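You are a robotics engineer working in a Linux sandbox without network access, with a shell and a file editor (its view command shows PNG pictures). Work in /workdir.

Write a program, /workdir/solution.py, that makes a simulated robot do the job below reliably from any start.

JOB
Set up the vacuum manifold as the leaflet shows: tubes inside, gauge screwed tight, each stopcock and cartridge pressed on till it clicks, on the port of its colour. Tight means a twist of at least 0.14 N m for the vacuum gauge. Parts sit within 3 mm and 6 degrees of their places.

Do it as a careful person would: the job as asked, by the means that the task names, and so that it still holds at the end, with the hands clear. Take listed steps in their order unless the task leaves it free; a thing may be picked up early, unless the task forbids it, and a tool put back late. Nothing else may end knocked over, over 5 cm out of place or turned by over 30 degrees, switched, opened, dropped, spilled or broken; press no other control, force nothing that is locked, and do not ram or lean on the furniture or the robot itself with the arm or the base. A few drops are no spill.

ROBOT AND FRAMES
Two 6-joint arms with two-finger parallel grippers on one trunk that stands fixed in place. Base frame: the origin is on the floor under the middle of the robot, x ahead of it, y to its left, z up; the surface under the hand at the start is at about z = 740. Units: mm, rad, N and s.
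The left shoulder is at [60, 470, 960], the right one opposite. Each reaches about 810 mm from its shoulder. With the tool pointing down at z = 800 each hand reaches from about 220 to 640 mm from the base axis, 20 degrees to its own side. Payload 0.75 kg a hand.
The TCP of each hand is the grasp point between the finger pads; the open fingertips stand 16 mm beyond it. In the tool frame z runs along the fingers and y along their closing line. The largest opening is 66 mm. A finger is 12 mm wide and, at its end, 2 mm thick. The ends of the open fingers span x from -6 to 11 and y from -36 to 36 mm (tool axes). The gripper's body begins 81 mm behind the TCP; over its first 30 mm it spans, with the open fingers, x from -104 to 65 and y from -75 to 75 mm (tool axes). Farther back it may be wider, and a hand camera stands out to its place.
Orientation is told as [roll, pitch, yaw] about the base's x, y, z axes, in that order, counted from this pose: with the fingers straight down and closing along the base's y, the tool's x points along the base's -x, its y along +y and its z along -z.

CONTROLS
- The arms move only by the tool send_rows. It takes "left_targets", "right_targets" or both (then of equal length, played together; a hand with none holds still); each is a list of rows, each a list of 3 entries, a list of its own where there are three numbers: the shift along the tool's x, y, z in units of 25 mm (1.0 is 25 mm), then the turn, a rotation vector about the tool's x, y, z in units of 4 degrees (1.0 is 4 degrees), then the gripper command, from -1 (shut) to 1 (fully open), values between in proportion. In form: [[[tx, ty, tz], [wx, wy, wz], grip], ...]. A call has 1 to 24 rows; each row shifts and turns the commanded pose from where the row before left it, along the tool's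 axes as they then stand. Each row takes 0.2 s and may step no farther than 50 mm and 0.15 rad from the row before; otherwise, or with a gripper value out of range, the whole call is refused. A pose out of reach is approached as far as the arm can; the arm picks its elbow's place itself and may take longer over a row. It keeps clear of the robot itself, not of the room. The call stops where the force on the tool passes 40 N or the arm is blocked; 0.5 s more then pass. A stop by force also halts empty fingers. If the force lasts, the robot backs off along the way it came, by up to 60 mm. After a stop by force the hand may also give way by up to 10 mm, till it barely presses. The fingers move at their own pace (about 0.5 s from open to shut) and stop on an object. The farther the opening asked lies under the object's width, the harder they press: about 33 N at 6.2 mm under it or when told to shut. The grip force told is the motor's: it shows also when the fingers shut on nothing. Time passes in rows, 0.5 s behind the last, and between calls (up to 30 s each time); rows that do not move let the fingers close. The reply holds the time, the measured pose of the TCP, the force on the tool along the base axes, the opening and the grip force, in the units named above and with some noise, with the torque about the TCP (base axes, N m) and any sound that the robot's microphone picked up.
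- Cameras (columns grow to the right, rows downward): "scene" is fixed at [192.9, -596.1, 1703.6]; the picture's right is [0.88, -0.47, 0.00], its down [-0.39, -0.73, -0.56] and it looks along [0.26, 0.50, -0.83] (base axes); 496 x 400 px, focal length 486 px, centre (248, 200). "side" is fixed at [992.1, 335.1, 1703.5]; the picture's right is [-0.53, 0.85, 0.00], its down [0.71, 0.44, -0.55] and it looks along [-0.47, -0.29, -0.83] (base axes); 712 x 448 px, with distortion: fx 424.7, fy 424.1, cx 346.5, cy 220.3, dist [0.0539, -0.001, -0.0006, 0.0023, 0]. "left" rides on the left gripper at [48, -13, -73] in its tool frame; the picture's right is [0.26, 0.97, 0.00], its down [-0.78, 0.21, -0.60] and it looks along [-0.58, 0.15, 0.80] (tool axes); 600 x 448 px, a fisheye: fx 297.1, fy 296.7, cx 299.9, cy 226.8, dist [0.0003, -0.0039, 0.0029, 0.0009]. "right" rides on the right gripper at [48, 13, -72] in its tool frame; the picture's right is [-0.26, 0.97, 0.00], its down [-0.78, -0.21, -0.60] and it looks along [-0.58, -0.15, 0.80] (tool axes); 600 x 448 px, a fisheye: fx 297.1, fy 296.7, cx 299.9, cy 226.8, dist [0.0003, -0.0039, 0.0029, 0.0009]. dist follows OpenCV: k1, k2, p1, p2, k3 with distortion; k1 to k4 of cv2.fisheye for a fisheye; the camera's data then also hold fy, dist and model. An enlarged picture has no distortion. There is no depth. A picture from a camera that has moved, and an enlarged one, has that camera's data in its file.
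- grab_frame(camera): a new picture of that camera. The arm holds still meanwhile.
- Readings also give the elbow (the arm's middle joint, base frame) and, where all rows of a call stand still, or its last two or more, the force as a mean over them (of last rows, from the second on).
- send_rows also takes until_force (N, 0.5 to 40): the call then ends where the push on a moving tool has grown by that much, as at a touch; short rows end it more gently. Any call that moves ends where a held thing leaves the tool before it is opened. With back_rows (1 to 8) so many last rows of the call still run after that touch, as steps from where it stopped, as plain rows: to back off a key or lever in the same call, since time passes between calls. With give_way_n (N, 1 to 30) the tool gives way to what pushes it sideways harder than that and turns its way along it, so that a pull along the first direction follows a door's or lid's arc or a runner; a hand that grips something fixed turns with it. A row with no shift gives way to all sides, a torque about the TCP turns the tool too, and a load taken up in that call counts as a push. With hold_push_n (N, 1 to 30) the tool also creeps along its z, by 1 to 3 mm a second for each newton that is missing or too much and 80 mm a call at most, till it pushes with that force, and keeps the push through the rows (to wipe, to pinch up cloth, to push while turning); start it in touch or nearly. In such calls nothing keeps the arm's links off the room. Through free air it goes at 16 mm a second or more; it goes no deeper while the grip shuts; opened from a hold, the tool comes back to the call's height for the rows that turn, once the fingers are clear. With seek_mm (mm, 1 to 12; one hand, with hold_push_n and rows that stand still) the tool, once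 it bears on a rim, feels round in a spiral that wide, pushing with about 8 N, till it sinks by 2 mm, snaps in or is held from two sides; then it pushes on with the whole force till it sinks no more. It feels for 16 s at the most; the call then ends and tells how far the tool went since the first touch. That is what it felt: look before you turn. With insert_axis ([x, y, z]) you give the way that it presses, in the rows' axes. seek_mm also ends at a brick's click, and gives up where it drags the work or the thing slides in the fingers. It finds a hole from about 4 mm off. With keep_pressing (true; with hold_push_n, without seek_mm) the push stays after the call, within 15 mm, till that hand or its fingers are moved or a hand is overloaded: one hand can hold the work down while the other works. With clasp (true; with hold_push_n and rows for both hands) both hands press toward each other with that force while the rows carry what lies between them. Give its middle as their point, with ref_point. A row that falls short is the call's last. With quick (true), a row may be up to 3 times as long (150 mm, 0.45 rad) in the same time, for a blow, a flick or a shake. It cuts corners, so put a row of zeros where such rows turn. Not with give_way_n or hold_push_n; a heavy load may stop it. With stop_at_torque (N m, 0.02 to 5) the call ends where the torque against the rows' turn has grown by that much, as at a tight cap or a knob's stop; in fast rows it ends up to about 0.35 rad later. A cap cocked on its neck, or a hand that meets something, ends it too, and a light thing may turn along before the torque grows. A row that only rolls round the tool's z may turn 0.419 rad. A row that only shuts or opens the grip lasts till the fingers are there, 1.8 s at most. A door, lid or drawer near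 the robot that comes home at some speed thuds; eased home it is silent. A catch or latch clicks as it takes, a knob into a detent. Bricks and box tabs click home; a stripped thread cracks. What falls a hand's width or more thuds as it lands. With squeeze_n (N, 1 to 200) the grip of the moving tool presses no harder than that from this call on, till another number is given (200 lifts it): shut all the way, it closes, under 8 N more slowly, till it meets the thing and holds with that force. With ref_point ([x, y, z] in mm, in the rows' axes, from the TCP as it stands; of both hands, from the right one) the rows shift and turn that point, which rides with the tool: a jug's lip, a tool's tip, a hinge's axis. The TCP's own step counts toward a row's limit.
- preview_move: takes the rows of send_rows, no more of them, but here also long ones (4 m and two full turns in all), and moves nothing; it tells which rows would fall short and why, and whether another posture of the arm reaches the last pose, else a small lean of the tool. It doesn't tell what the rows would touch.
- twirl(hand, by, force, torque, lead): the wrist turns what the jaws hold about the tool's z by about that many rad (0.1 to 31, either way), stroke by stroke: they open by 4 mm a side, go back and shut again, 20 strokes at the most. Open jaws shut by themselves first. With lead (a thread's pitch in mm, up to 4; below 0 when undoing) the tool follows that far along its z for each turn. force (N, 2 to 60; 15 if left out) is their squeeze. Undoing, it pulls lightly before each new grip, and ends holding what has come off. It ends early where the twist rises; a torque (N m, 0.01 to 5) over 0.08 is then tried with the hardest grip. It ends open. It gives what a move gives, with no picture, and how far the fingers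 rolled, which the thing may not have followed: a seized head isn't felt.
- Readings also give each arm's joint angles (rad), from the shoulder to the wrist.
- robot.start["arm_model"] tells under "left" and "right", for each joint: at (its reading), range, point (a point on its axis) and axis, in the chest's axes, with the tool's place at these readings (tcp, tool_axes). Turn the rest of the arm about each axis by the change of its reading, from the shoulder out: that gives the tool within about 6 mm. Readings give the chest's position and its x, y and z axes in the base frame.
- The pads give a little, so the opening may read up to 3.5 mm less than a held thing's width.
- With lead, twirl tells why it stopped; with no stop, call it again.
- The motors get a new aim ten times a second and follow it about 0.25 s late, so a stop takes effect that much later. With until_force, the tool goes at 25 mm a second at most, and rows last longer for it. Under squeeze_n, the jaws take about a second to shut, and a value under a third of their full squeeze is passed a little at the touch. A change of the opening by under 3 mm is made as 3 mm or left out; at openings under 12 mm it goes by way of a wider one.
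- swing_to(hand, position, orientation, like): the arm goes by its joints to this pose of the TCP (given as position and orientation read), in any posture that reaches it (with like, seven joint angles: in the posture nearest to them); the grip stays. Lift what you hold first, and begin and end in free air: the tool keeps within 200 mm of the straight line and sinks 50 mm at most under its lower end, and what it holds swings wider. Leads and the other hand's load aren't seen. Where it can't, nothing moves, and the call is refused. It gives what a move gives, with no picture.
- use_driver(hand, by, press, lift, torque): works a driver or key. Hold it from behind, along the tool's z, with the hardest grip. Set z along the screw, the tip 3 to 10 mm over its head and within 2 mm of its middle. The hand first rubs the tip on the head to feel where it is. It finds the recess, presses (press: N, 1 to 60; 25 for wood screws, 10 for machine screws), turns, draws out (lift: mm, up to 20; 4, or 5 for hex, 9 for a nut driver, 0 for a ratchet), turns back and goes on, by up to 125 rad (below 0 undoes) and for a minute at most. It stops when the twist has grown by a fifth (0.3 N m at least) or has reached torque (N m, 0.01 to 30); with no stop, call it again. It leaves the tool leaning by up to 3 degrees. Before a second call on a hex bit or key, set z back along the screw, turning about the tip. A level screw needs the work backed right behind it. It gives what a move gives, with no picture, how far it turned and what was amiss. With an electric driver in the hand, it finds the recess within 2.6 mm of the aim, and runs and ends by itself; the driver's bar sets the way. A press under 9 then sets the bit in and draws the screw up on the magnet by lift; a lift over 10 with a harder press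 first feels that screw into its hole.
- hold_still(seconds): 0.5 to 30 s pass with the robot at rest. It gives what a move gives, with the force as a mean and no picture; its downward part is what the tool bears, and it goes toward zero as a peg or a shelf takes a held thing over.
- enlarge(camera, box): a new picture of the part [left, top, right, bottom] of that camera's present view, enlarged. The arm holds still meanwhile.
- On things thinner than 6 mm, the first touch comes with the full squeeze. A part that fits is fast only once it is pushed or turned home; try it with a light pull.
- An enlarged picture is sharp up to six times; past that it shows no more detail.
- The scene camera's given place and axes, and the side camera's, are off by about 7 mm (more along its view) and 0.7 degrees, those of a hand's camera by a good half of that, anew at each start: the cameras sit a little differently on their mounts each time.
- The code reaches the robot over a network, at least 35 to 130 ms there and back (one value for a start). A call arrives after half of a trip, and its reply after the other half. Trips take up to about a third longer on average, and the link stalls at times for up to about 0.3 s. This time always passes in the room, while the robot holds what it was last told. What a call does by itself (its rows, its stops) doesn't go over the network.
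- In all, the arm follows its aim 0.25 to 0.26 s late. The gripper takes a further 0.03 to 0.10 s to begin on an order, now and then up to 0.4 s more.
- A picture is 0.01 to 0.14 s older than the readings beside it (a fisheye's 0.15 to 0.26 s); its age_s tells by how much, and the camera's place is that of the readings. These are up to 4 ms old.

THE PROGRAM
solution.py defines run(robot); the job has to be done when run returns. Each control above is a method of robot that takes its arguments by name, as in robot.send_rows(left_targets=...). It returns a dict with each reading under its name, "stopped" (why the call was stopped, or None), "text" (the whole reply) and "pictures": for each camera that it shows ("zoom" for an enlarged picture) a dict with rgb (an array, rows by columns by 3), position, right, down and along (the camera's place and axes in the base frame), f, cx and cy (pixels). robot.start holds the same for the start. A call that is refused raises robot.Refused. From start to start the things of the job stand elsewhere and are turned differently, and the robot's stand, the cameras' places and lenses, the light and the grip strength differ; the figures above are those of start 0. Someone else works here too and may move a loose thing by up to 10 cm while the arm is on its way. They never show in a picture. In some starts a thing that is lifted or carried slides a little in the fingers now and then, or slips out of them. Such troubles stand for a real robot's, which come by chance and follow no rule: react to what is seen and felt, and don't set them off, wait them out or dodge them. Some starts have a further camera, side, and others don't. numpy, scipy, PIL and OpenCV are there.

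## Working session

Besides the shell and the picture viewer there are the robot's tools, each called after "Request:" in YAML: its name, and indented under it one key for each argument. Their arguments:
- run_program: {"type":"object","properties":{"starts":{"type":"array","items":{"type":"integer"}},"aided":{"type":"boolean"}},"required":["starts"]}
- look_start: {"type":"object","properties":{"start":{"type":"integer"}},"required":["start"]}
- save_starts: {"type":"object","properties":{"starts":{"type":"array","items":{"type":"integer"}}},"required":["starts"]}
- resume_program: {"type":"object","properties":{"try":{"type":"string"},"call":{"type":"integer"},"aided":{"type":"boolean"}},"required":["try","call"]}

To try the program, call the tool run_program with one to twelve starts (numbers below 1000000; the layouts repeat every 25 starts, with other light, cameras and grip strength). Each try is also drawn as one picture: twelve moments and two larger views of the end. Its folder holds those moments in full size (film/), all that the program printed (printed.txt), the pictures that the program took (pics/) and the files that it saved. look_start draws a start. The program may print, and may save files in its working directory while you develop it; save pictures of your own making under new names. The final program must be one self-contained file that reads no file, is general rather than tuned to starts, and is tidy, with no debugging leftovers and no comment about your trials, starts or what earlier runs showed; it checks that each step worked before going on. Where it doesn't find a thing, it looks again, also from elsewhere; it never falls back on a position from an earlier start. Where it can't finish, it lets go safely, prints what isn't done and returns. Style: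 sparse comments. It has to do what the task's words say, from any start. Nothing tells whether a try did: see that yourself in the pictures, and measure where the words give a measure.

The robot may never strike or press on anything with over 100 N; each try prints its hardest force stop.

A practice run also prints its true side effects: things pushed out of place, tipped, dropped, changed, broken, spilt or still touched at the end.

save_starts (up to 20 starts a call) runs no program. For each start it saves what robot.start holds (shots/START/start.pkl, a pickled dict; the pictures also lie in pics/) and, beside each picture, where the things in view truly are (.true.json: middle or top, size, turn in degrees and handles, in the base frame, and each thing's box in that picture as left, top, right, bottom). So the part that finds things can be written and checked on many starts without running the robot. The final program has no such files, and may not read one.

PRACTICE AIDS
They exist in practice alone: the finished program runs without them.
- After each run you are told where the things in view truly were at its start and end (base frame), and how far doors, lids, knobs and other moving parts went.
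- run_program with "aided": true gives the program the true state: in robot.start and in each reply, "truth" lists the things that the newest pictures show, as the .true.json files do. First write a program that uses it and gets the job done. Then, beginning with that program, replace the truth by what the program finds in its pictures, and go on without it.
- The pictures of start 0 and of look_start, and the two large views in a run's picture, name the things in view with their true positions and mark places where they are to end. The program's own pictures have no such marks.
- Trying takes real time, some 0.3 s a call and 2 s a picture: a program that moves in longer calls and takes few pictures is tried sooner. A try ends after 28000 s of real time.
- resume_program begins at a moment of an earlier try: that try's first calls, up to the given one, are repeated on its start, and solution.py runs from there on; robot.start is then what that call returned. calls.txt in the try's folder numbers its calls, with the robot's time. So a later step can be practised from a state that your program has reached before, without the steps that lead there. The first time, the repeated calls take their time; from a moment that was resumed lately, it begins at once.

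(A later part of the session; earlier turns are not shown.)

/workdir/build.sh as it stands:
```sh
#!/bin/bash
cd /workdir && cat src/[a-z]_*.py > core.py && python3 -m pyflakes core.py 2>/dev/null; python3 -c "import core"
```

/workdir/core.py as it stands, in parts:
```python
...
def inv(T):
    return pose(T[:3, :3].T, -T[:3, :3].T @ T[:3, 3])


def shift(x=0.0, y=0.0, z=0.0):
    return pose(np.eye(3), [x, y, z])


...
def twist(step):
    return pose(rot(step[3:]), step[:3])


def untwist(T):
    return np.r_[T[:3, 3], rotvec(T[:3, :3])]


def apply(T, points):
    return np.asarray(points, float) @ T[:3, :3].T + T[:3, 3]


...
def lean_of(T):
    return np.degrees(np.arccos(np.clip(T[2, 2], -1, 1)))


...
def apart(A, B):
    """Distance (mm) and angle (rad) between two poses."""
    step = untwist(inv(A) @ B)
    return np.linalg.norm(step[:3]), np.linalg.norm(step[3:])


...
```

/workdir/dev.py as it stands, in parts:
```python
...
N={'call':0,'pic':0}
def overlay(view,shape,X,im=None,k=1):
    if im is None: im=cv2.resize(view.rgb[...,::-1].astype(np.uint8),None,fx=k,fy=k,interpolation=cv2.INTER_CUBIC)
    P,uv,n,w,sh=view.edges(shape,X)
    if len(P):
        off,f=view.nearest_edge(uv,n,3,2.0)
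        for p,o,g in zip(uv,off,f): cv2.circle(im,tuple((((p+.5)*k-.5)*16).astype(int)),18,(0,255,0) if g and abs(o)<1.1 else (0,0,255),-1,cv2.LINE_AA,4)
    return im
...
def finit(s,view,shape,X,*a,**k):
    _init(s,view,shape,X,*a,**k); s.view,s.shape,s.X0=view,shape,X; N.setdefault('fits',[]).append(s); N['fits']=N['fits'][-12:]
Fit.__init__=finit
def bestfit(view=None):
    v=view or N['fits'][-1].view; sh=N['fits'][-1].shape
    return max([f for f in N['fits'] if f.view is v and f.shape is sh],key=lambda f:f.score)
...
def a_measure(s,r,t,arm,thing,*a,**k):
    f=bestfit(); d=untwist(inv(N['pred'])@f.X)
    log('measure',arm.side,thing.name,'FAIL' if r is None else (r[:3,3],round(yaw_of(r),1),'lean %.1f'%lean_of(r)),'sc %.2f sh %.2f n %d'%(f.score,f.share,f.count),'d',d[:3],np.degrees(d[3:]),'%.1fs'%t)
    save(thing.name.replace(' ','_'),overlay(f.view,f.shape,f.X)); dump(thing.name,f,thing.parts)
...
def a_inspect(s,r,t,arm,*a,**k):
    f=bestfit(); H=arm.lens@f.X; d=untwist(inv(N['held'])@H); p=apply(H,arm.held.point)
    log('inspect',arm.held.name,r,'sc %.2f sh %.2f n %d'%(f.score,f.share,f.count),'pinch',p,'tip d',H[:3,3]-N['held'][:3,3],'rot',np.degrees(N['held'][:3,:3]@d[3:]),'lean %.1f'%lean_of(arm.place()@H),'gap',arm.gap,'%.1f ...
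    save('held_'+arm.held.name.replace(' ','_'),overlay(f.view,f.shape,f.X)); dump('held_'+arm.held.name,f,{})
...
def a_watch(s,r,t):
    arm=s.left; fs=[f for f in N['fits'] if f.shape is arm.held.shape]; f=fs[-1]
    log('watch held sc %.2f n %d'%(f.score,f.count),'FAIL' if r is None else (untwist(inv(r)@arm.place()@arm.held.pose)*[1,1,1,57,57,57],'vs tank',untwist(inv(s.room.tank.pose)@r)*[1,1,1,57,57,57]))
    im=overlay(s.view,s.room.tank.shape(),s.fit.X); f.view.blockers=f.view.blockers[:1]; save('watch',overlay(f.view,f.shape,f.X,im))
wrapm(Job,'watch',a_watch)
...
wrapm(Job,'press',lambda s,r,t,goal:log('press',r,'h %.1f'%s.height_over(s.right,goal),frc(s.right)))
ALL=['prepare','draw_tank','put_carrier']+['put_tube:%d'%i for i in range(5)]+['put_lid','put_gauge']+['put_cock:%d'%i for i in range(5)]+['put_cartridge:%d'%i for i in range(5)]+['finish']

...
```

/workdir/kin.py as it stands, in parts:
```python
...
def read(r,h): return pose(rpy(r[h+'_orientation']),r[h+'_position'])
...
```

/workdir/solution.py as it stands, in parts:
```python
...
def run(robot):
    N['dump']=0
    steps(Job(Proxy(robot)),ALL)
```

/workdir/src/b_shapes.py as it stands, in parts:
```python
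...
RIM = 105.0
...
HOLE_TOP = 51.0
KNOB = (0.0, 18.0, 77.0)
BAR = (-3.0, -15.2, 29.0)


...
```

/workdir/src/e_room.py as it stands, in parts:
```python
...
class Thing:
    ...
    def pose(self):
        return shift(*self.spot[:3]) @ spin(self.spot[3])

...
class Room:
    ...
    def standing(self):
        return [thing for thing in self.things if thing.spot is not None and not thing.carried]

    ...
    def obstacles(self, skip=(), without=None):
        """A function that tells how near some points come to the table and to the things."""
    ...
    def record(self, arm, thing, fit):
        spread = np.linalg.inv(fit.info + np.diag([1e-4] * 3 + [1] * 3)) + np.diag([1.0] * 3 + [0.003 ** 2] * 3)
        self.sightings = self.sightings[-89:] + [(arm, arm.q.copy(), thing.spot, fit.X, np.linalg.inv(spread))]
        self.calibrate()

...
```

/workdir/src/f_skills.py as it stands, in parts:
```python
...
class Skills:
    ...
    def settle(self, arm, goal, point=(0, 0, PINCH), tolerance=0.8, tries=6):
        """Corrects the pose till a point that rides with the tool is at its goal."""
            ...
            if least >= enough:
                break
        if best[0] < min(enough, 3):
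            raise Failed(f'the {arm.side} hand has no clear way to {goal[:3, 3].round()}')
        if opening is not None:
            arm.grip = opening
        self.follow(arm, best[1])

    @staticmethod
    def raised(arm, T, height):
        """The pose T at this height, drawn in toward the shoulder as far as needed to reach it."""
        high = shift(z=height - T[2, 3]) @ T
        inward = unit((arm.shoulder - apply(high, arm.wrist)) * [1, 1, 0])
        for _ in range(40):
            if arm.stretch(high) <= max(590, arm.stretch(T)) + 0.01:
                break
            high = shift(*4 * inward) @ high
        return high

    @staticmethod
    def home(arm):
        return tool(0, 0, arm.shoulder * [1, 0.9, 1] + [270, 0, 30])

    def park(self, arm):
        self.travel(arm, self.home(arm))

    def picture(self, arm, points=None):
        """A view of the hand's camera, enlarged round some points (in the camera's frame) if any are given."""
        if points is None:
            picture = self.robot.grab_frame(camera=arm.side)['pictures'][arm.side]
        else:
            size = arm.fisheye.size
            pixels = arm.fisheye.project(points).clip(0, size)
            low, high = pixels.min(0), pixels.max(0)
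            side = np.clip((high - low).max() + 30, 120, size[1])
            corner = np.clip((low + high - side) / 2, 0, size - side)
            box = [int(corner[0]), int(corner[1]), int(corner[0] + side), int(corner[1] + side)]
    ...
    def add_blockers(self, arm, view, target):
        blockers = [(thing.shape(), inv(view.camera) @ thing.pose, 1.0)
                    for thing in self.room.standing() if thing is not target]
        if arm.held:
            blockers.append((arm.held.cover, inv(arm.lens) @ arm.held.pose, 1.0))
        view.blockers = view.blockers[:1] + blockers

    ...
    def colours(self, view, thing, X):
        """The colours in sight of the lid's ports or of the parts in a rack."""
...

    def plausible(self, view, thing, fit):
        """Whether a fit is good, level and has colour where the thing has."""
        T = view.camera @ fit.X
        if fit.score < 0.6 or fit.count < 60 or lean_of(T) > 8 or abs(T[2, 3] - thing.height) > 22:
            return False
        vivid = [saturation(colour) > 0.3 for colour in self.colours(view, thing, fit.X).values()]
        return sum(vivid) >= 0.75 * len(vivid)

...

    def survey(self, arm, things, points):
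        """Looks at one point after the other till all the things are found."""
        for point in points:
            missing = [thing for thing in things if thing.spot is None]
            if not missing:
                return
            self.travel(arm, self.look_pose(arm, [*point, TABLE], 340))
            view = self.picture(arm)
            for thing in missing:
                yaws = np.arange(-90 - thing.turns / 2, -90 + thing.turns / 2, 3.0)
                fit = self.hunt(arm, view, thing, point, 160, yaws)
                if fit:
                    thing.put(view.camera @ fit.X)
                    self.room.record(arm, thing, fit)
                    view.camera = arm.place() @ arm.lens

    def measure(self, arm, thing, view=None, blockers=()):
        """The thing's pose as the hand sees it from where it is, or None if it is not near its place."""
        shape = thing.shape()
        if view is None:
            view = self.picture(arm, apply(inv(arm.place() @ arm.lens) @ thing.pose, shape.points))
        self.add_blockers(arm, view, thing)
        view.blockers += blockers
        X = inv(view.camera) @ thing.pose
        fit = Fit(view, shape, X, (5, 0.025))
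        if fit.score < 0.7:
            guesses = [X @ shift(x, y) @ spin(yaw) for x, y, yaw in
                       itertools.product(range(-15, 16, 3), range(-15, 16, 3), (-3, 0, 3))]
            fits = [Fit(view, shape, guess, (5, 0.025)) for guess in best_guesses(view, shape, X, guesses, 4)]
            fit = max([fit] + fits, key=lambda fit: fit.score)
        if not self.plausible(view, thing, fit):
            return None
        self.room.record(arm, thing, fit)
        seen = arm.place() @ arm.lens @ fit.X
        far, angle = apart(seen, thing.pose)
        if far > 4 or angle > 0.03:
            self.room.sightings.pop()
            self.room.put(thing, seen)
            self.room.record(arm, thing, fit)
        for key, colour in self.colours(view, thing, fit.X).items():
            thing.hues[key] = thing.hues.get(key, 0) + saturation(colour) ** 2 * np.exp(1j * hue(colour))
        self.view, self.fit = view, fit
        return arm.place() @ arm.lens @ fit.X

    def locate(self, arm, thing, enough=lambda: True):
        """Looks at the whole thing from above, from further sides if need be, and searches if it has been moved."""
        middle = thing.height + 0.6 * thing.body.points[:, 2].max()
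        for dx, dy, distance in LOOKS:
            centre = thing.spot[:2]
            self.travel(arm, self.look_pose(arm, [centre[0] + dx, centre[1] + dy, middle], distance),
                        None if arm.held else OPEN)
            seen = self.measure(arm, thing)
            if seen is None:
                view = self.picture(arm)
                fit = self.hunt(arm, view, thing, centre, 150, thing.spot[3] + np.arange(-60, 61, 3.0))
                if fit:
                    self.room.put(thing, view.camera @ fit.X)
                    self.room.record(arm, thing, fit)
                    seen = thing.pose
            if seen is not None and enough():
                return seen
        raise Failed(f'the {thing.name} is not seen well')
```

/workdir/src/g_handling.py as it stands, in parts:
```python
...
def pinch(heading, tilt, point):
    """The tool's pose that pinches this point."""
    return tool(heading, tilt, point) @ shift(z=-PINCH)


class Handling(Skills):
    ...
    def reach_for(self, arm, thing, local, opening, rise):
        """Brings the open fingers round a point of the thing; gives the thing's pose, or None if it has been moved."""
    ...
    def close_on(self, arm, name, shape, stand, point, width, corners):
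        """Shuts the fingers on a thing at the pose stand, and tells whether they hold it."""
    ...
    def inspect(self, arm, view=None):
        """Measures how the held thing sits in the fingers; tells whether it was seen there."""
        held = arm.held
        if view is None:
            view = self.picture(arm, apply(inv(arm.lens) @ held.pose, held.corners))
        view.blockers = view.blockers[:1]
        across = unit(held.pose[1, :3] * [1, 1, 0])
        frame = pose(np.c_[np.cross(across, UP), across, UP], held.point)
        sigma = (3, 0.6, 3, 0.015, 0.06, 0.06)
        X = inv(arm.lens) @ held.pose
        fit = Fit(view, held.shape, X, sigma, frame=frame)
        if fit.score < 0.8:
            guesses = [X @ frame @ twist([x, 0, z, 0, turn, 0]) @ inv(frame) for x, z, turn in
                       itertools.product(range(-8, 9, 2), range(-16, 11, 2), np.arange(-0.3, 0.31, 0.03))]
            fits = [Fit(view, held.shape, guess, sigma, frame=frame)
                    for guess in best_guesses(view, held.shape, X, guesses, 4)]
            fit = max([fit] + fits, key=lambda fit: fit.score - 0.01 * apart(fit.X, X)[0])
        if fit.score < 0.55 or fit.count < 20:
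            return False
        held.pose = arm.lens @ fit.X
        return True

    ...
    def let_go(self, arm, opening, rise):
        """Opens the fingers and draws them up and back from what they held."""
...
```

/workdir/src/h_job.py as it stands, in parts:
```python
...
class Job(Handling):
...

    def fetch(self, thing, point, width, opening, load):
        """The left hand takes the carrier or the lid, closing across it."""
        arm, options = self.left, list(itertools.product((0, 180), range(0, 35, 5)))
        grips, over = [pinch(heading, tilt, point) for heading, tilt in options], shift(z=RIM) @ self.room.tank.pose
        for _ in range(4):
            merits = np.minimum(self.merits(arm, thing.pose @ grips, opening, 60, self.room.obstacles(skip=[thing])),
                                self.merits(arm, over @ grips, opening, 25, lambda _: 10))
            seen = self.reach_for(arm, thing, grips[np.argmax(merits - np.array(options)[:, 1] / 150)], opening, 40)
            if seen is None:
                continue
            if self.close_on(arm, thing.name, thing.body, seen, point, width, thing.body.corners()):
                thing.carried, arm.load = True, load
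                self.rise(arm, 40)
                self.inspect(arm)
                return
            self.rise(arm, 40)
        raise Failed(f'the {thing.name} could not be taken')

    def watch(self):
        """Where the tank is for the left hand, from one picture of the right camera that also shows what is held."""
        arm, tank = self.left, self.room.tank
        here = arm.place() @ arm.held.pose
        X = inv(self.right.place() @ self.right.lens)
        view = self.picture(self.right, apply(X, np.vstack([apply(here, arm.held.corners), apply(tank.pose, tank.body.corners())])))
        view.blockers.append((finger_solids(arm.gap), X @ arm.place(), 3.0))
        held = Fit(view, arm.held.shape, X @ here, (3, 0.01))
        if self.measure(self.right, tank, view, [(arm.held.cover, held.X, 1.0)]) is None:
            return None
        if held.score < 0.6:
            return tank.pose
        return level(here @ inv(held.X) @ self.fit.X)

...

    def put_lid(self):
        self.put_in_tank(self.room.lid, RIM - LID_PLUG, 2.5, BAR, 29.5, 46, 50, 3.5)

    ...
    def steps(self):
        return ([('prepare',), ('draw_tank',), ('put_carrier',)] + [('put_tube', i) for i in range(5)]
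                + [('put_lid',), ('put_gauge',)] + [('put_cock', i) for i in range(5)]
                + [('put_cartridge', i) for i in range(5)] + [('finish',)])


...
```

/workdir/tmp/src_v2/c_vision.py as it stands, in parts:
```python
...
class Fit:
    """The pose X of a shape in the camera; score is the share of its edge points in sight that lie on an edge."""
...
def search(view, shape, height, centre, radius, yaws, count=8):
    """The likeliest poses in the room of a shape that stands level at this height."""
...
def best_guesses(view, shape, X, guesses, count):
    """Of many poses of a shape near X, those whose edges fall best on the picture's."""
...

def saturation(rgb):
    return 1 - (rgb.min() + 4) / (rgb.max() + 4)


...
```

```bash
cd /workdir; cat > tmp/ed.py <<'E'
class Ed:
    def __init__(s,f): s.f='/workdir/'+f; s.s=open(s.f).read()
    def sub(s,a,b):
        assert s.s.count(a)==1,(s.f,a,s.s.count(a)); s.s=s.s.replace(a,b); open(s.f,'w').write(s.s); return s
    def cut(s,a,b,new):
        i=s.s.index(a); j=s.s.index(b,i) if b else len(s.s); s.s=s.s[:i]+new+s.s[j:]; open(s.f,'w').write(s.s); return s
E
PYTHONPATH=tmp python3 - <<'E'
from ed import Ed
Ed('src/c_vision.py').sub('''def saturation(''','''def refit(view, shape, X, sigma, moves, frame=np.eye(4)):
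    """The best fit near X; long edges alone can hold a fit at a wrong place, so the moves round it are tried too."""
    fit, centre = Fit(view, shape, X, sigma, frame=frame), X
    moves = np.array([frame @ twist(move) @ inv(frame) for move in itertools.product(*moves)])
    for _ in range(2):
        if fit.score > 0.92:
            break
        guesses = best_guesses(view, shape, centre, centre @ moves, 4)
        fits = [fit] + [Fit(view, shape, guess, sigma, (7, 5, 4, 3, 3), frame) for guess in guesses]
        fit = max(fits, key=lambda fit: fit.score - 0.003 * apart(fit.X @ frame, X @ frame)[0])
        centre = fit.X
    return fit


def saturation(''')
f=Ed('src/f_skills.py')
f.cut('''        X = inv(view.camera) @ thing.pose
        fit = Fit(view, shape, X, (5''','''        self.room.record(arm, thing, fit)
        seen =''','''        moves = [range(-15, 16, 3), range(-15, 16, 3), [0], [0], [0], (-0.05, 0, 0.05)]
        fit = refit(view, shape, inv(view.camera) @ thing.pose, (5, 0.025), moves)
        if not self.plausible(view, thing, fit):
            return None
''')
f.cut('    def plausible(','    def survey(','''    @staticmethod
    def plausible(view, thing, fit):
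        T = view.camera @ fit.X
        return fit.score > 0.66 and fit.count >= 60 and lean_of(T) < 8 and abs(T[2, 3] - thing.height) < 22

    def hunt(self, arm, view, thing, centre, radius, yaws):
        """Searches a view for the thing near a point; gives the fit, or None."""
        self.add_blockers(arm, view, thing)
        shape = thing.shape()
        taken = [other.spot[:2] for other in self.room.standing() if other is not thing and other.height == thing.height]
        fits = [Fit(view, shape, inv(view.camera) @ T, (15, 0.06))
                for T in search(view, shape, thing.height, centre, radius, yaws)]
        for fit in sorted(fits, key=lambda fit: -fit.score * fit.share ** 0.5):
            if fit.share > 0.55 and fit.score > 0.68 and self.plausible(view, thing, fit):
                vivid = [saturation(colour) > 0.3 for colour in self.colours(view, thing, fit.X).values()]
                free = all(np.linalg.norm((view.camera @ fit.X)[:2, 3] - spot) > 35 for spot in taken)
                if free and sum(vivid) >= 0.75 * len(vivid):
                    return fit
        return None

''')
g=Ed('src/g_handling.py')
g.cut('''        sigma = (3, 0.6''','''        if fit.score < 0.55''','''        moves = [range(-8, 9, 2), [0], range(-16, 11, 2), [0], np.arange(-0.3, 0.31, 0.04), [0]]
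        fit = refit(view, held.shape, inv(arm.lens) @ held.pose, (3, 0.6, 3, 0.015, 0.06, 0.06), moves, frame)
''')
h=Ed('src/h_job.py')
h.sub('''        held = Fit(view, arm.held.shape, X @ here, (3, 0.01))
''','''        held = refit(view, arm.held.shape, X @ here, (4, 0.015), [range(-12, 13, 3)] * 2 + [(-4, 0, 4), [0], [0], [0]])
''')
h.sub("if held.score < 0.6:","if held.score < 0.7:")
h.sub('''    def put_lid(self):''','''    def centre_carrier(self):
        """The carrier has some play, and the tubes push it aside: slides it back to the middle of the tank."""
        arm, tank, carrier = self.left, self.room.tank, self.room.carrier
        self.park(self.right)
        for _ in range(4):
            rim = apply(self.locate(arm, tank), [0, 0, RIM])
            seen = self.measure(arm, carrier)
            miss = rim - apply(self.locate(arm, carrier) if seen is None else seen, [0, 0, 30])
            if np.hypot(*miss[:2]) < 1.4:
                return
            seen = self.reach_for(arm, carrier, self.grip_for(carrier, KNOB_TOP, 28, 40), 28, 45)
            if seen is not None and self.close_on(arm, carrier.name, carrier.body, seen, KNOB_TOP, 18, KNOB_TOP):
                goal = shift(*miss[:2]) @ seen @ inv(arm.held.pose)
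                self.settle(arm, goal, arm.held.pose[:3, 3], 0.7)
                self.let_go(arm, 28, 50)

    def put_lid(self):''')
h.cut('    def fetch(','''            if seen is None:
                continue
            if self.close_on(arm, thing.name''','''    def grip_for(self, thing, point, opening, rise):
        """A grip of the left hand across the carrier or the lid that also suits its way into the tank."""
        arm, options = self.left, list(itertools.product((0, 180), range(0, 35, 5)))
        grips, over = [pinch(heading, tilt, point) for heading, tilt in options], shift(z=RIM) @ self.room.tank.pose
        merits = np.minimum(self.merits(arm, thing.pose @ grips, opening, rise, self.room.obstacles(skip=[thing])),
                            self.merits(arm, over @ grips, opening, 25, lambda _: 10))
        return grips[np.argmax(merits - np.array(options)[:, 1] / 150)]

    def fetch(self, thing, point, width, opening, load):
        arm = self.left
        for _ in range(4):
            seen = self.reach_for(arm, thing, self.grip_for(thing, point, opening, 60), opening, 40)
''')
h.sub("KNOB_TOP, 18, KNOB_TOP):","KNOB_TOP, 18, [KNOB_TOP]):")
h.sub("+ [('put_lid',), ","+ [('centre_carrier',), ('put_lid',), ")
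Ed('src/b_shapes.py').sub("KNOB = (0.0, 18.0, 77.0)\n","KNOB = (0.0, 18.0, 77.0)\nKNOB_TOP = (0.0, 18.0, 83.0)\n")
d=Ed('dev.py')
d.sub("['put_lid','put_gauge']","['centre_carrier','put_lid','put_gauge']")
d.sub("N['fits']=N['fits'][-12:]","N['fits']=N['fits'][-30:]")
d.sub('''def bestfit(view=None):
''','''_refit=core.refit
def refit2(*a,**k):
    f=_refit(*a,**k); N['last']=f; N.setdefault('refits',[]).append(f); N['refits']=N['refits'][-3:]; return f
core.refit=refit2
def bestfit(view=None):
''')
d.sub("f=bestfit(); d=untwist(inv(N['pred'])","f=N['last']; d=untwist(inv(N['pred'])")
d.sub("f=bestfit(); H=arm.lens@f.X","f=N['last']; H=arm.lens@f.X")
d.sub("fs=[f for f in N['fits'] if f.shape is arm.held.shape]; f=fs[-1]","f=N['refits'][-2]")
d.sub("im=overlay(s.view,s.room.tank.shape(),s.fit.X)","im=overlay(f.view,s.room.tank.shape(),N['last'].X)")
E
./build.sh; sed -i "s/N\['dump'\]=0/N['dump']=1/" solution.py; python3 -c "import solution"
```

```text
(no output)
```

Request:
run_program:
  starts: [3,7,8,9,10,11]
  aided: true

```text
start 3: the program ran to its end; ended at 1239 s after 578 calls; force stops 0; side effects: none; picture: runs/026_start3/film.png
truly, at the start (base frame, mm): manifold tank middle [525.0, 33.0, 793.0], turned -71.0 degrees; tube carrier middle [401.0, 353.0, 786.0], turned -109.0 degrees; manifold lid middle [626.0, 368.0, 763.0], turned -92.0 degrees; collection tube middle [674.0, -257.0, 787.0], turned -95.0 degrees; collection tube middle [670.0, -297.0, 787.0], turned -95.0 degrees; collection tube middle [666.0, -337.0, 787.0], turned -95.0 degrees; collection tube middle [663.0, -376.0, 787.0], turned -95.0 degrees; collection tube middle [659.0, -416.0, 787.0], turned -95.0 degrees; red stopcock middle [341.0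, -257.0, 764.0], turned -58.0 degrees; red cartridge middle [567.0, -380.0, 782.0], turned -89.0 degrees; yellow stopcock middle [383.0, -325.0, 764.0], turned -58.0 degrees; yellow cartridge middle [566.0, -260.0, 782.0], turned -89.0 degrees; green stopcock middle [299.0, -189.0, 764.0], turned -58.0 degrees; green cartridge middle [568.0, -420.0, 782.0], turned -89.0 degrees; blue stopcock middle [320.0, -223.0, 764.0], turned -58.0 degrees; blue cartridge middle [567.0, -340.0, 782.0], turned -89.0 degrees
truly, at the end (base frame, mm): manifold tank middle [348.0, 16.0, 793.0], turned -71.0 degrees; tube carrier middle [348.0, 16.0, 794.0], turned -71.0 degrees; manifold lid middle [348.0, 15.0, 855.0], turned -71.0 degrees; collection tube middle [301.0, 106.0, 794.0], turned -11.0 degrees; red stopcock middle [301.0, 103.0, 887.0], turned -72.0 degrees; red cartridge middle [301.0, 105.0, 933.0], turned -111.0 degrees; yellow stopcock middle [313.0, 70.0, 887.0], turned -71.0 degrees; yellow cartridge middle [311.0, 72.0, 933.0], turned 7.0 degrees; green stopcock middle [324.0, 37.0, 887.0], turned -71.0 degrees; green cartridge middle [324.0, 39.0, 933.0], turned 0.0 degrees; blue stopcock middle [336.0, 4.0, 887.0], turned -69.0 degrees; blue cartridge middle [335.0, 5.0, 933.0], turned -60.0 degrees; purple stopcock middle [347.0, -29.0, 887.0], turned -71.0 degrees; purple cartridge middle [347.0, -27.0, 933.0], turned -21.0 degrees; vacuum gauge middle [366.0, -84.0, 891.0], turned 130.0 degrees; valve holder middle [356.0, -284.0, 748.0], turned -58.0 degrees
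JUDGE OK worst 1.8 mm 2 deg yaws [-1.0, 0.0, 0.0, 2.0, 0.0] calls 578

start 7: the program ran to its end; ended at 1167 s after 540 calls; force stops 0; side effects: none; picture: runs/026_start7/film.png
truly, at the start (base frame, mm): manifold tank middle [456.0, 4.0, 793.0], turned -95.0 degrees; tube carrier middle [379.0, 297.0, 786.0], turned -68.0 degrees; manifold lid middle [635.0, 360.0, 763.0], turned -90.0 degrees; collection tube middle [650.0, -185.0, 787.0], turned -88.0 degrees; collection tube middle [651.0, -225.0, 787.0], turned -88.0 degrees; collection tube middle [653.0, -265.0, 787.0], turned -88.0 degrees; collection tube middle [654.0, -305.0, 787.0], turned -88.0 degrees; collection tube middle [655.0, -345.0, 787.0], turned -88.0 degrees; red stopcock middle [374.0, -249.0, 764.0], turned -64.0 degrees; red cartridge middle [562.0, -377.0, 782.0], turned -95.0 degrees; yellow stopcock middle [409.0, -321.0, 764.0], turned -64.0 degrees; yellow cartridge middle [574.0, -258.0, 782.0], turned -95.0 degrees; green stopcock middle [338.0, -178.0, 764.0], turned -64.0 degrees; green cartridge middle [559.0, -417.0, 782.0], turned -95.0 degrees; blue stopcock middle [356.0, -213.0, 764.0], turned -64.0 degrees; blue cartridge middle [566.0, -337.0, 782.0], turned -95.0 degrees
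truly, at the end (base frame, mm): manifold tank middle [330.0, 19.0, 793.0], turned -75.0 degrees; tube carrier middle [330.0, 19.0, 794.0], turned -75.0 degrees; manifold lid middle [329.0, 18.0, 855.0], turned -75.0 degrees; collection tube middle [290.0, 113.0, 794.0], turned 35.0 degrees; red stopcock middle [290.0, 110.0, 887.0], turned -75.0 degrees; red cartridge middle [289.0, 111.0, 933.0], turned -116.0 degrees; yellow stopcock middle [298.0, 76.0, 887.0], turned -76.0 degrees; yellow cartridge middle [298.0, 77.0, 933.0], turned -103.0 degrees; green stopcock middle [307.0, 42.0, 887.0], turned -82.0 degrees; green cartridge middle [307.0, 43.0, 933.0], turned -36.0 degrees; blue stopcock middle [316.0, 8.0, 887.0], turned -75.0 degrees; blue cartridge middle [316.0, 10.0, 933.0], turned -24.0 degrees; purple stopcock middle [325.0, -26.0, 887.0], turned -73.0 degrees; purple cartridge middle [324.0, -24.0, 933.0], turned -37.0 degrees; vacuum gauge middle [339.0, -82.0, 891.0], turned 119.0 degrees; valve holder middle [387.0, -276.0, 748.0], turned -63.0 degrees
JUDGE ('BAD', 1, ['green stopcock']) worst 2.4 mm 7 deg yaws [0.0, -1.0, -7.0, 0.0, 2.0] calls 540

start 8: the program ran to its end; ended at 1225 s after 575 calls; force stops 1, the hardest at 40 N; side effects: none; picture: runs/026_start8/film.png
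truly, at the start (base frame, mm): manifold tank middle [509.0, 68.0, 793.0], turned -61.0 degrees; tube carrier middle [480.0, 378.0, 786.0], turned -87.0 degrees; manifold lid middle [626.0, 365.0, 763.0], turned -91.0 degrees; collection tube middle [662.0, -187.0, 787.0], turned -94.0 degrees; collection tube middle [659.0, -227.0, 787.0], turned -94.0 degrees; collection tube middle [656.0, -267.0, 787.0], turned -94.0 degrees; collection tube middle [653.0, -307.0, 787.0], turned -94.0 degrees; collection tube middle [650.0, -347.0, 787.0], turned -94.0 degrees; red stopcock middle [424.0, -201.0, 764.0], turned -96.0 degrees; red cartridge middle [573.0, -328.0, 782.0], turned -81.0 degrees; yellow stopcock middle [416.0, -281.0, 764.0], turned -96.0 degrees; yellow cartridge middle [554.0, -209.0, 782.0], turned -81.0 degrees; green stopcock middle [433.0, -122.0, 764.0], turned -96.0 degrees; green cartridge middle [580.0, -367.0, 782.0], turned -81.0 degrees; blue stopcock middle [429.0, -162.0, 764.0], turned -96.0 degrees; blue cartridge middle [567.0, -288.0, 782.0], turned -81.0 degrees
truly, at the end (base frame, mm): manifold tank middle [318.0, 33.0, 793.0], turned -84.0 degrees; tube carrier middle [319.0, 33.0, 794.0], turned -84.0 degrees; manifold lid middle [317.0, 33.0, 855.0], turned -84.0 degrees; collection tube middle [294.0, 132.0, 794.0], turned -34.0 degrees; red stopcock middle [292.0, 129.0, 887.0], turned -84.0 degrees; red cartridge middle [292.0, 131.0, 933.0], turned -114.0 degrees; yellow stopcock middle [296.0, 94.0, 887.0], turned -85.0 degrees; yellow cartridge middle [296.0, 96.0, 933.0], turned -8.0 degrees; green stopcock middle [299.0, 59.0, 887.0], turned -85.0 degrees; green cartridge middle [298.0, 61.0, 933.0], turned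 -53.0 degrees; blue stopcock middle [303.0, 24.0, 887.0], turned -84.0 degrees; blue cartridge middle [303.0, 26.0, 933.0], turned -63.0 degrees; purple stopcock middle [307.0, -10.0, 887.0], turned -84.0 degrees; purple cartridge middle [306.0, -9.0, 933.0], turned -14.0 degrees; vacuum gauge middle [313.0, -68.0, 891.0], turned 83.0 degrees; valve holder middle [420.0, -231.0, 748.0], turned -96.0 degrees
JUDGE OK worst 2.0 mm 2 deg yaws [0.0, -1.0, -1.0, 0.0, 0.0] calls 575

start 9: the program ran to its end; ended at 1286 s after 617 calls; force stops 0; side effects: none; picture: runs/026_start9/film.png
truly, at the start (base frame, mm): manifold tank middle [497.0, 49.0, 793.0], turned -71.0 degrees; tube carrier middle [441.0, 332.0, 786.0], turned -88.0 degrees; manifold lid middle [621.0, 379.0, 763.0], turned -88.0 degrees; collection tube middle [682.0, -249.0, 787.0], turned -78.0 degrees; collection tube middle [690.0, -288.0, 787.0], turned -78.0 degrees; collection tube middle [699.0, -327.0, 787.0], turned -78.0 degrees; collection tube middle [707.0, -366.0, 787.0], turned -78.0 degrees; collection tube middle [716.0, -405.0, 787.0], turned -78.0 degrees; red stopcock middle [371.0, -274.0, 764.0], turned -69.0 degrees; red cartridge middle [593.0, -343.0, 782.0], turned -98.0 degrees; yellow stopcock middle [400.0, -348.0, 764.0], turned -69.0 degrees; yellow cartridge middle [609.0, -224.0, 782.0], turned -98.0 degrees; green stopcock middle [342.0, -199.0, 764.0], turned -69.0 degrees; green cartridge middle [588.0, -383.0, 782.0], turned -98.0 degrees; blue stopcock middle [357.0, -236.0, 764.0], turned -69.0 degrees; blue cartridge middle [598.0, -303.0, 782.0], turned -98.0 degrees
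truly, at the end (base frame, mm): manifold tank middle [336.0, 29.0, 793.0], turned -69.0 degrees; tube carrier middle [337.0, 29.0, 794.0], turned -69.0 degrees; manifold lid middle [337.0, 28.0, 855.0], turned -69.0 degrees; collection tube middle [326.0, 19.0, 794.0], turned -55.0 degrees; collection tube middle [287.0, 117.0, 794.0], turned 10.0 degrees; red stopcock middle [287.0, 114.0, 887.0], turned -69.0 degrees; red cartridge middle [287.0, 116.0, 933.0], turned -109.0 degrees; yellow stopcock middle [300.0, 81.0, 887.0], turned -67.0 degrees; yellow cartridge middle [299.0, 83.0, 933.0], turned -97.0 degrees; green stopcock middle [313.0, 49.0, 887.0], turned -66.0 degrees; green cartridge middle [313.0, 50.0, 933.0], turned -5.0 degrees; blue stopcock middle [325.0, 16.0, 887.0], turned -67.0 degrees; blue cartridge middle [325.0, 17.0, 933.0], turned -57.0 degrees; purple stopcock middle [338.0, -16.0, 887.0], turned -69.0 degrees; purple cartridge middle [338.0, -14.0, 933.0], turned -47.0 degrees; vacuum gauge middle [359.0, -71.0, 891.0], turned 124.0 degrees
JUDGE OK worst 2.4 mm 3 deg yaws [0.0, 2.0, 3.0, 2.0, 0.0] calls 617

start 10: the program ran to its end; ended at 1186 s after 579 calls; force stops 0; side effects: none; picture: runs/026_start10/film.png
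truly, at the start (base frame, mm): manifold tank middle [538.0, 40.0, 793.0], turned -101.0 degrees; tube carrier middle [420.0, 361.0, 786.0], turned -109.0 degrees; manifold lid middle [621.0, 363.0, 763.0], turned -88.0 degrees; collection tube middle [651.0, -233.0, 787.0], turned -74.0 degrees; collection tube middle [662.0, -272.0, 787.0], turned -74.0 degrees; collection tube middle [673.0, -310.0, 787.0], turned -74.0 degrees; collection tube middle [684.0, -349.0, 787.0], turned -74.0 degrees; collection tube middle [694.0, -387.0, 787.0], turned -74.0 degrees; red stopcock middle [383.0, -255.0, 764.0], turned -87.0 degrees; red cartridge middle [581.0, -321.0, 782.0], turned -91.0 degrees; yellow stopcock middle [387.0, -335.0, 764.0], turned -87.0 degrees; yellow cartridge middle [584.0, -201.0, 782.0], turned -91.0 degrees; green stopcock middle [379.0, -176.0, 764.0], turned -87.0 degrees; green cartridge middle [580.0, -361.0, 782.0], turned -91.0 degrees; blue stopcock middle [381.0, -216.0, 764.0], turned -87.0 degrees; blue cartridge middle [582.0, -281.0, 782.0], turned -91.0 degrees
truly, at the end (base frame, mm): manifold tank middle [310.0, 8.0, 793.0], turned -91.0 degrees; tube carrier middle [310.0, 7.0, 794.0], turned -91.0 degrees; manifold lid middle [309.0, 7.0, 855.0], turned -91.0 degrees; collection tube middle [296.0, 108.0, 794.0], turned 20.0 degrees; red stopcock middle [295.0, 105.0, 887.0], turned -86.0 degrees; red cartridge middle [295.0, 107.0, 933.0], turned -111.0 degrees; yellow stopcock middle [295.0, 70.0, 887.0], turned -91.0 degrees; yellow cartridge middle [295.0, 72.0, 933.0], turned -98.0 degrees; green stopcock middle [294.0, 35.0, 887.0], turned -89.0 degrees; green cartridge middle [294.0, 37.0, 933.0], turned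 -21.0 degrees; blue stopcock middle [294.0, 0.0, 887.0], turned -89.0 degrees; blue cartridge middle [294.0, 2.0, 933.0], turned -69.0 degrees; purple stopcock middle [293.0, -35.0, 887.0], turned -91.0 degrees; purple cartridge middle [294.0, -33.0, 933.0], turned -51.0 degrees; vacuum gauge middle [293.0, -93.0, 891.0], turned 108.0 degrees; valve holder middle [381.0, -286.0, 748.0], turned -86.0 degrees
JUDGE OK worst 2.2 mm 5 deg yaws [5.0, 0.0, 2.0, 2.0, 0.0] calls 579

start 11: the program ran to its end; ended at 1198 s after 572 calls; force stops 0; side effects: none; picture: runs/026_start11/film.png
truly, at the start (base frame, mm): manifold tank middle [458.0, 19.0, 793.0], turned -92.0 degrees; tube carrier middle [450.0, 383.0, 786.0], turned -117.0 degrees; manifold lid middle [635.0, 360.0, 763.0], turned -90.0 degrees; collection tube middle [626.0, -219.0, 787.0], turned -87.0 degrees; collection tube middle [627.0, -259.0, 787.0], turned -87.0 degrees; collection tube middle [629.0, -299.0, 787.0], turned -87.0 degrees; collection tube middle [631.0, -339.0, 787.0], turned -87.0 degrees; collection tube middle [633.0, -379.0, 787.0], turned -87.0 degrees; red stopcock middle [419.0, -236.0, 764.0], turned -89.0 degrees; red cartridge middle [559.0, -293.0, 782.0], turned -87.0 degrees; yellow stopcock middle [420.0, -316.0, 764.0], turned -89.0 degrees; yellow cartridge middle [554.0, -173.0, 782.0], turned -87.0 degrees; green stopcock middle [418.0, -156.0, 764.0], turned -89.0 degrees; green cartridge middle [561.0, -333.0, 782.0], turned -87.0 degrees; blue stopcock middle [419.0, -196.0, 764.0], turned -89.0 degrees; blue cartridge middle [557.0, -253.0, 782.0], turned -87.0 degrees
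truly, at the end (base frame, mm): manifold tank middle [304.0, 8.0, 793.0], turned -90.0 degrees; tube carrier middle [303.0, 7.0, 794.0], turned -90.0 degrees; manifold lid middle [303.0, 7.0, 855.0], turned -90.0 degrees; collection tube middle [289.0, 73.0, 794.0], turned -18.0 degrees; collection tube middle [289.0, 107.0, 794.0], turned -17.0 degrees; red stopcock middle [288.0, 105.0, 887.0], turned -88.0 degrees; red cartridge middle [288.0, 107.0, 933.0], turned -109.0 degrees; yellow stopcock middle [288.0, 70.0, 887.0], turned -88.0 degrees; yellow cartridge middle [288.0, 72.0, 933.0], turned -97.0 degrees; green stopcock middle [288.0, 35.0, 887.0], turned -89.0 degrees; green cartridge middle [289.0, 37.0, 933.0], turned -59.0 degrees; blue stopcock middle [288.0, 0.0, 887.0], turned -88.0 degrees; blue cartridge middle [288.0, 2.0, 933.0], turned -70.0 degrees; purple stopcock middle [288.0, -35.0, 887.0], turned -88.0 degrees; purple cartridge middle [288.0, -33.0, 933.0], turned -41.0 degrees; vacuum gauge middle [288.0, -93.0, 891.0], turned 108.0 degrees
JUDGE OK worst 1.5 mm 2 deg yaws [2.0, 2.0, 1.0, 2.0, 2.0] calls 572
```

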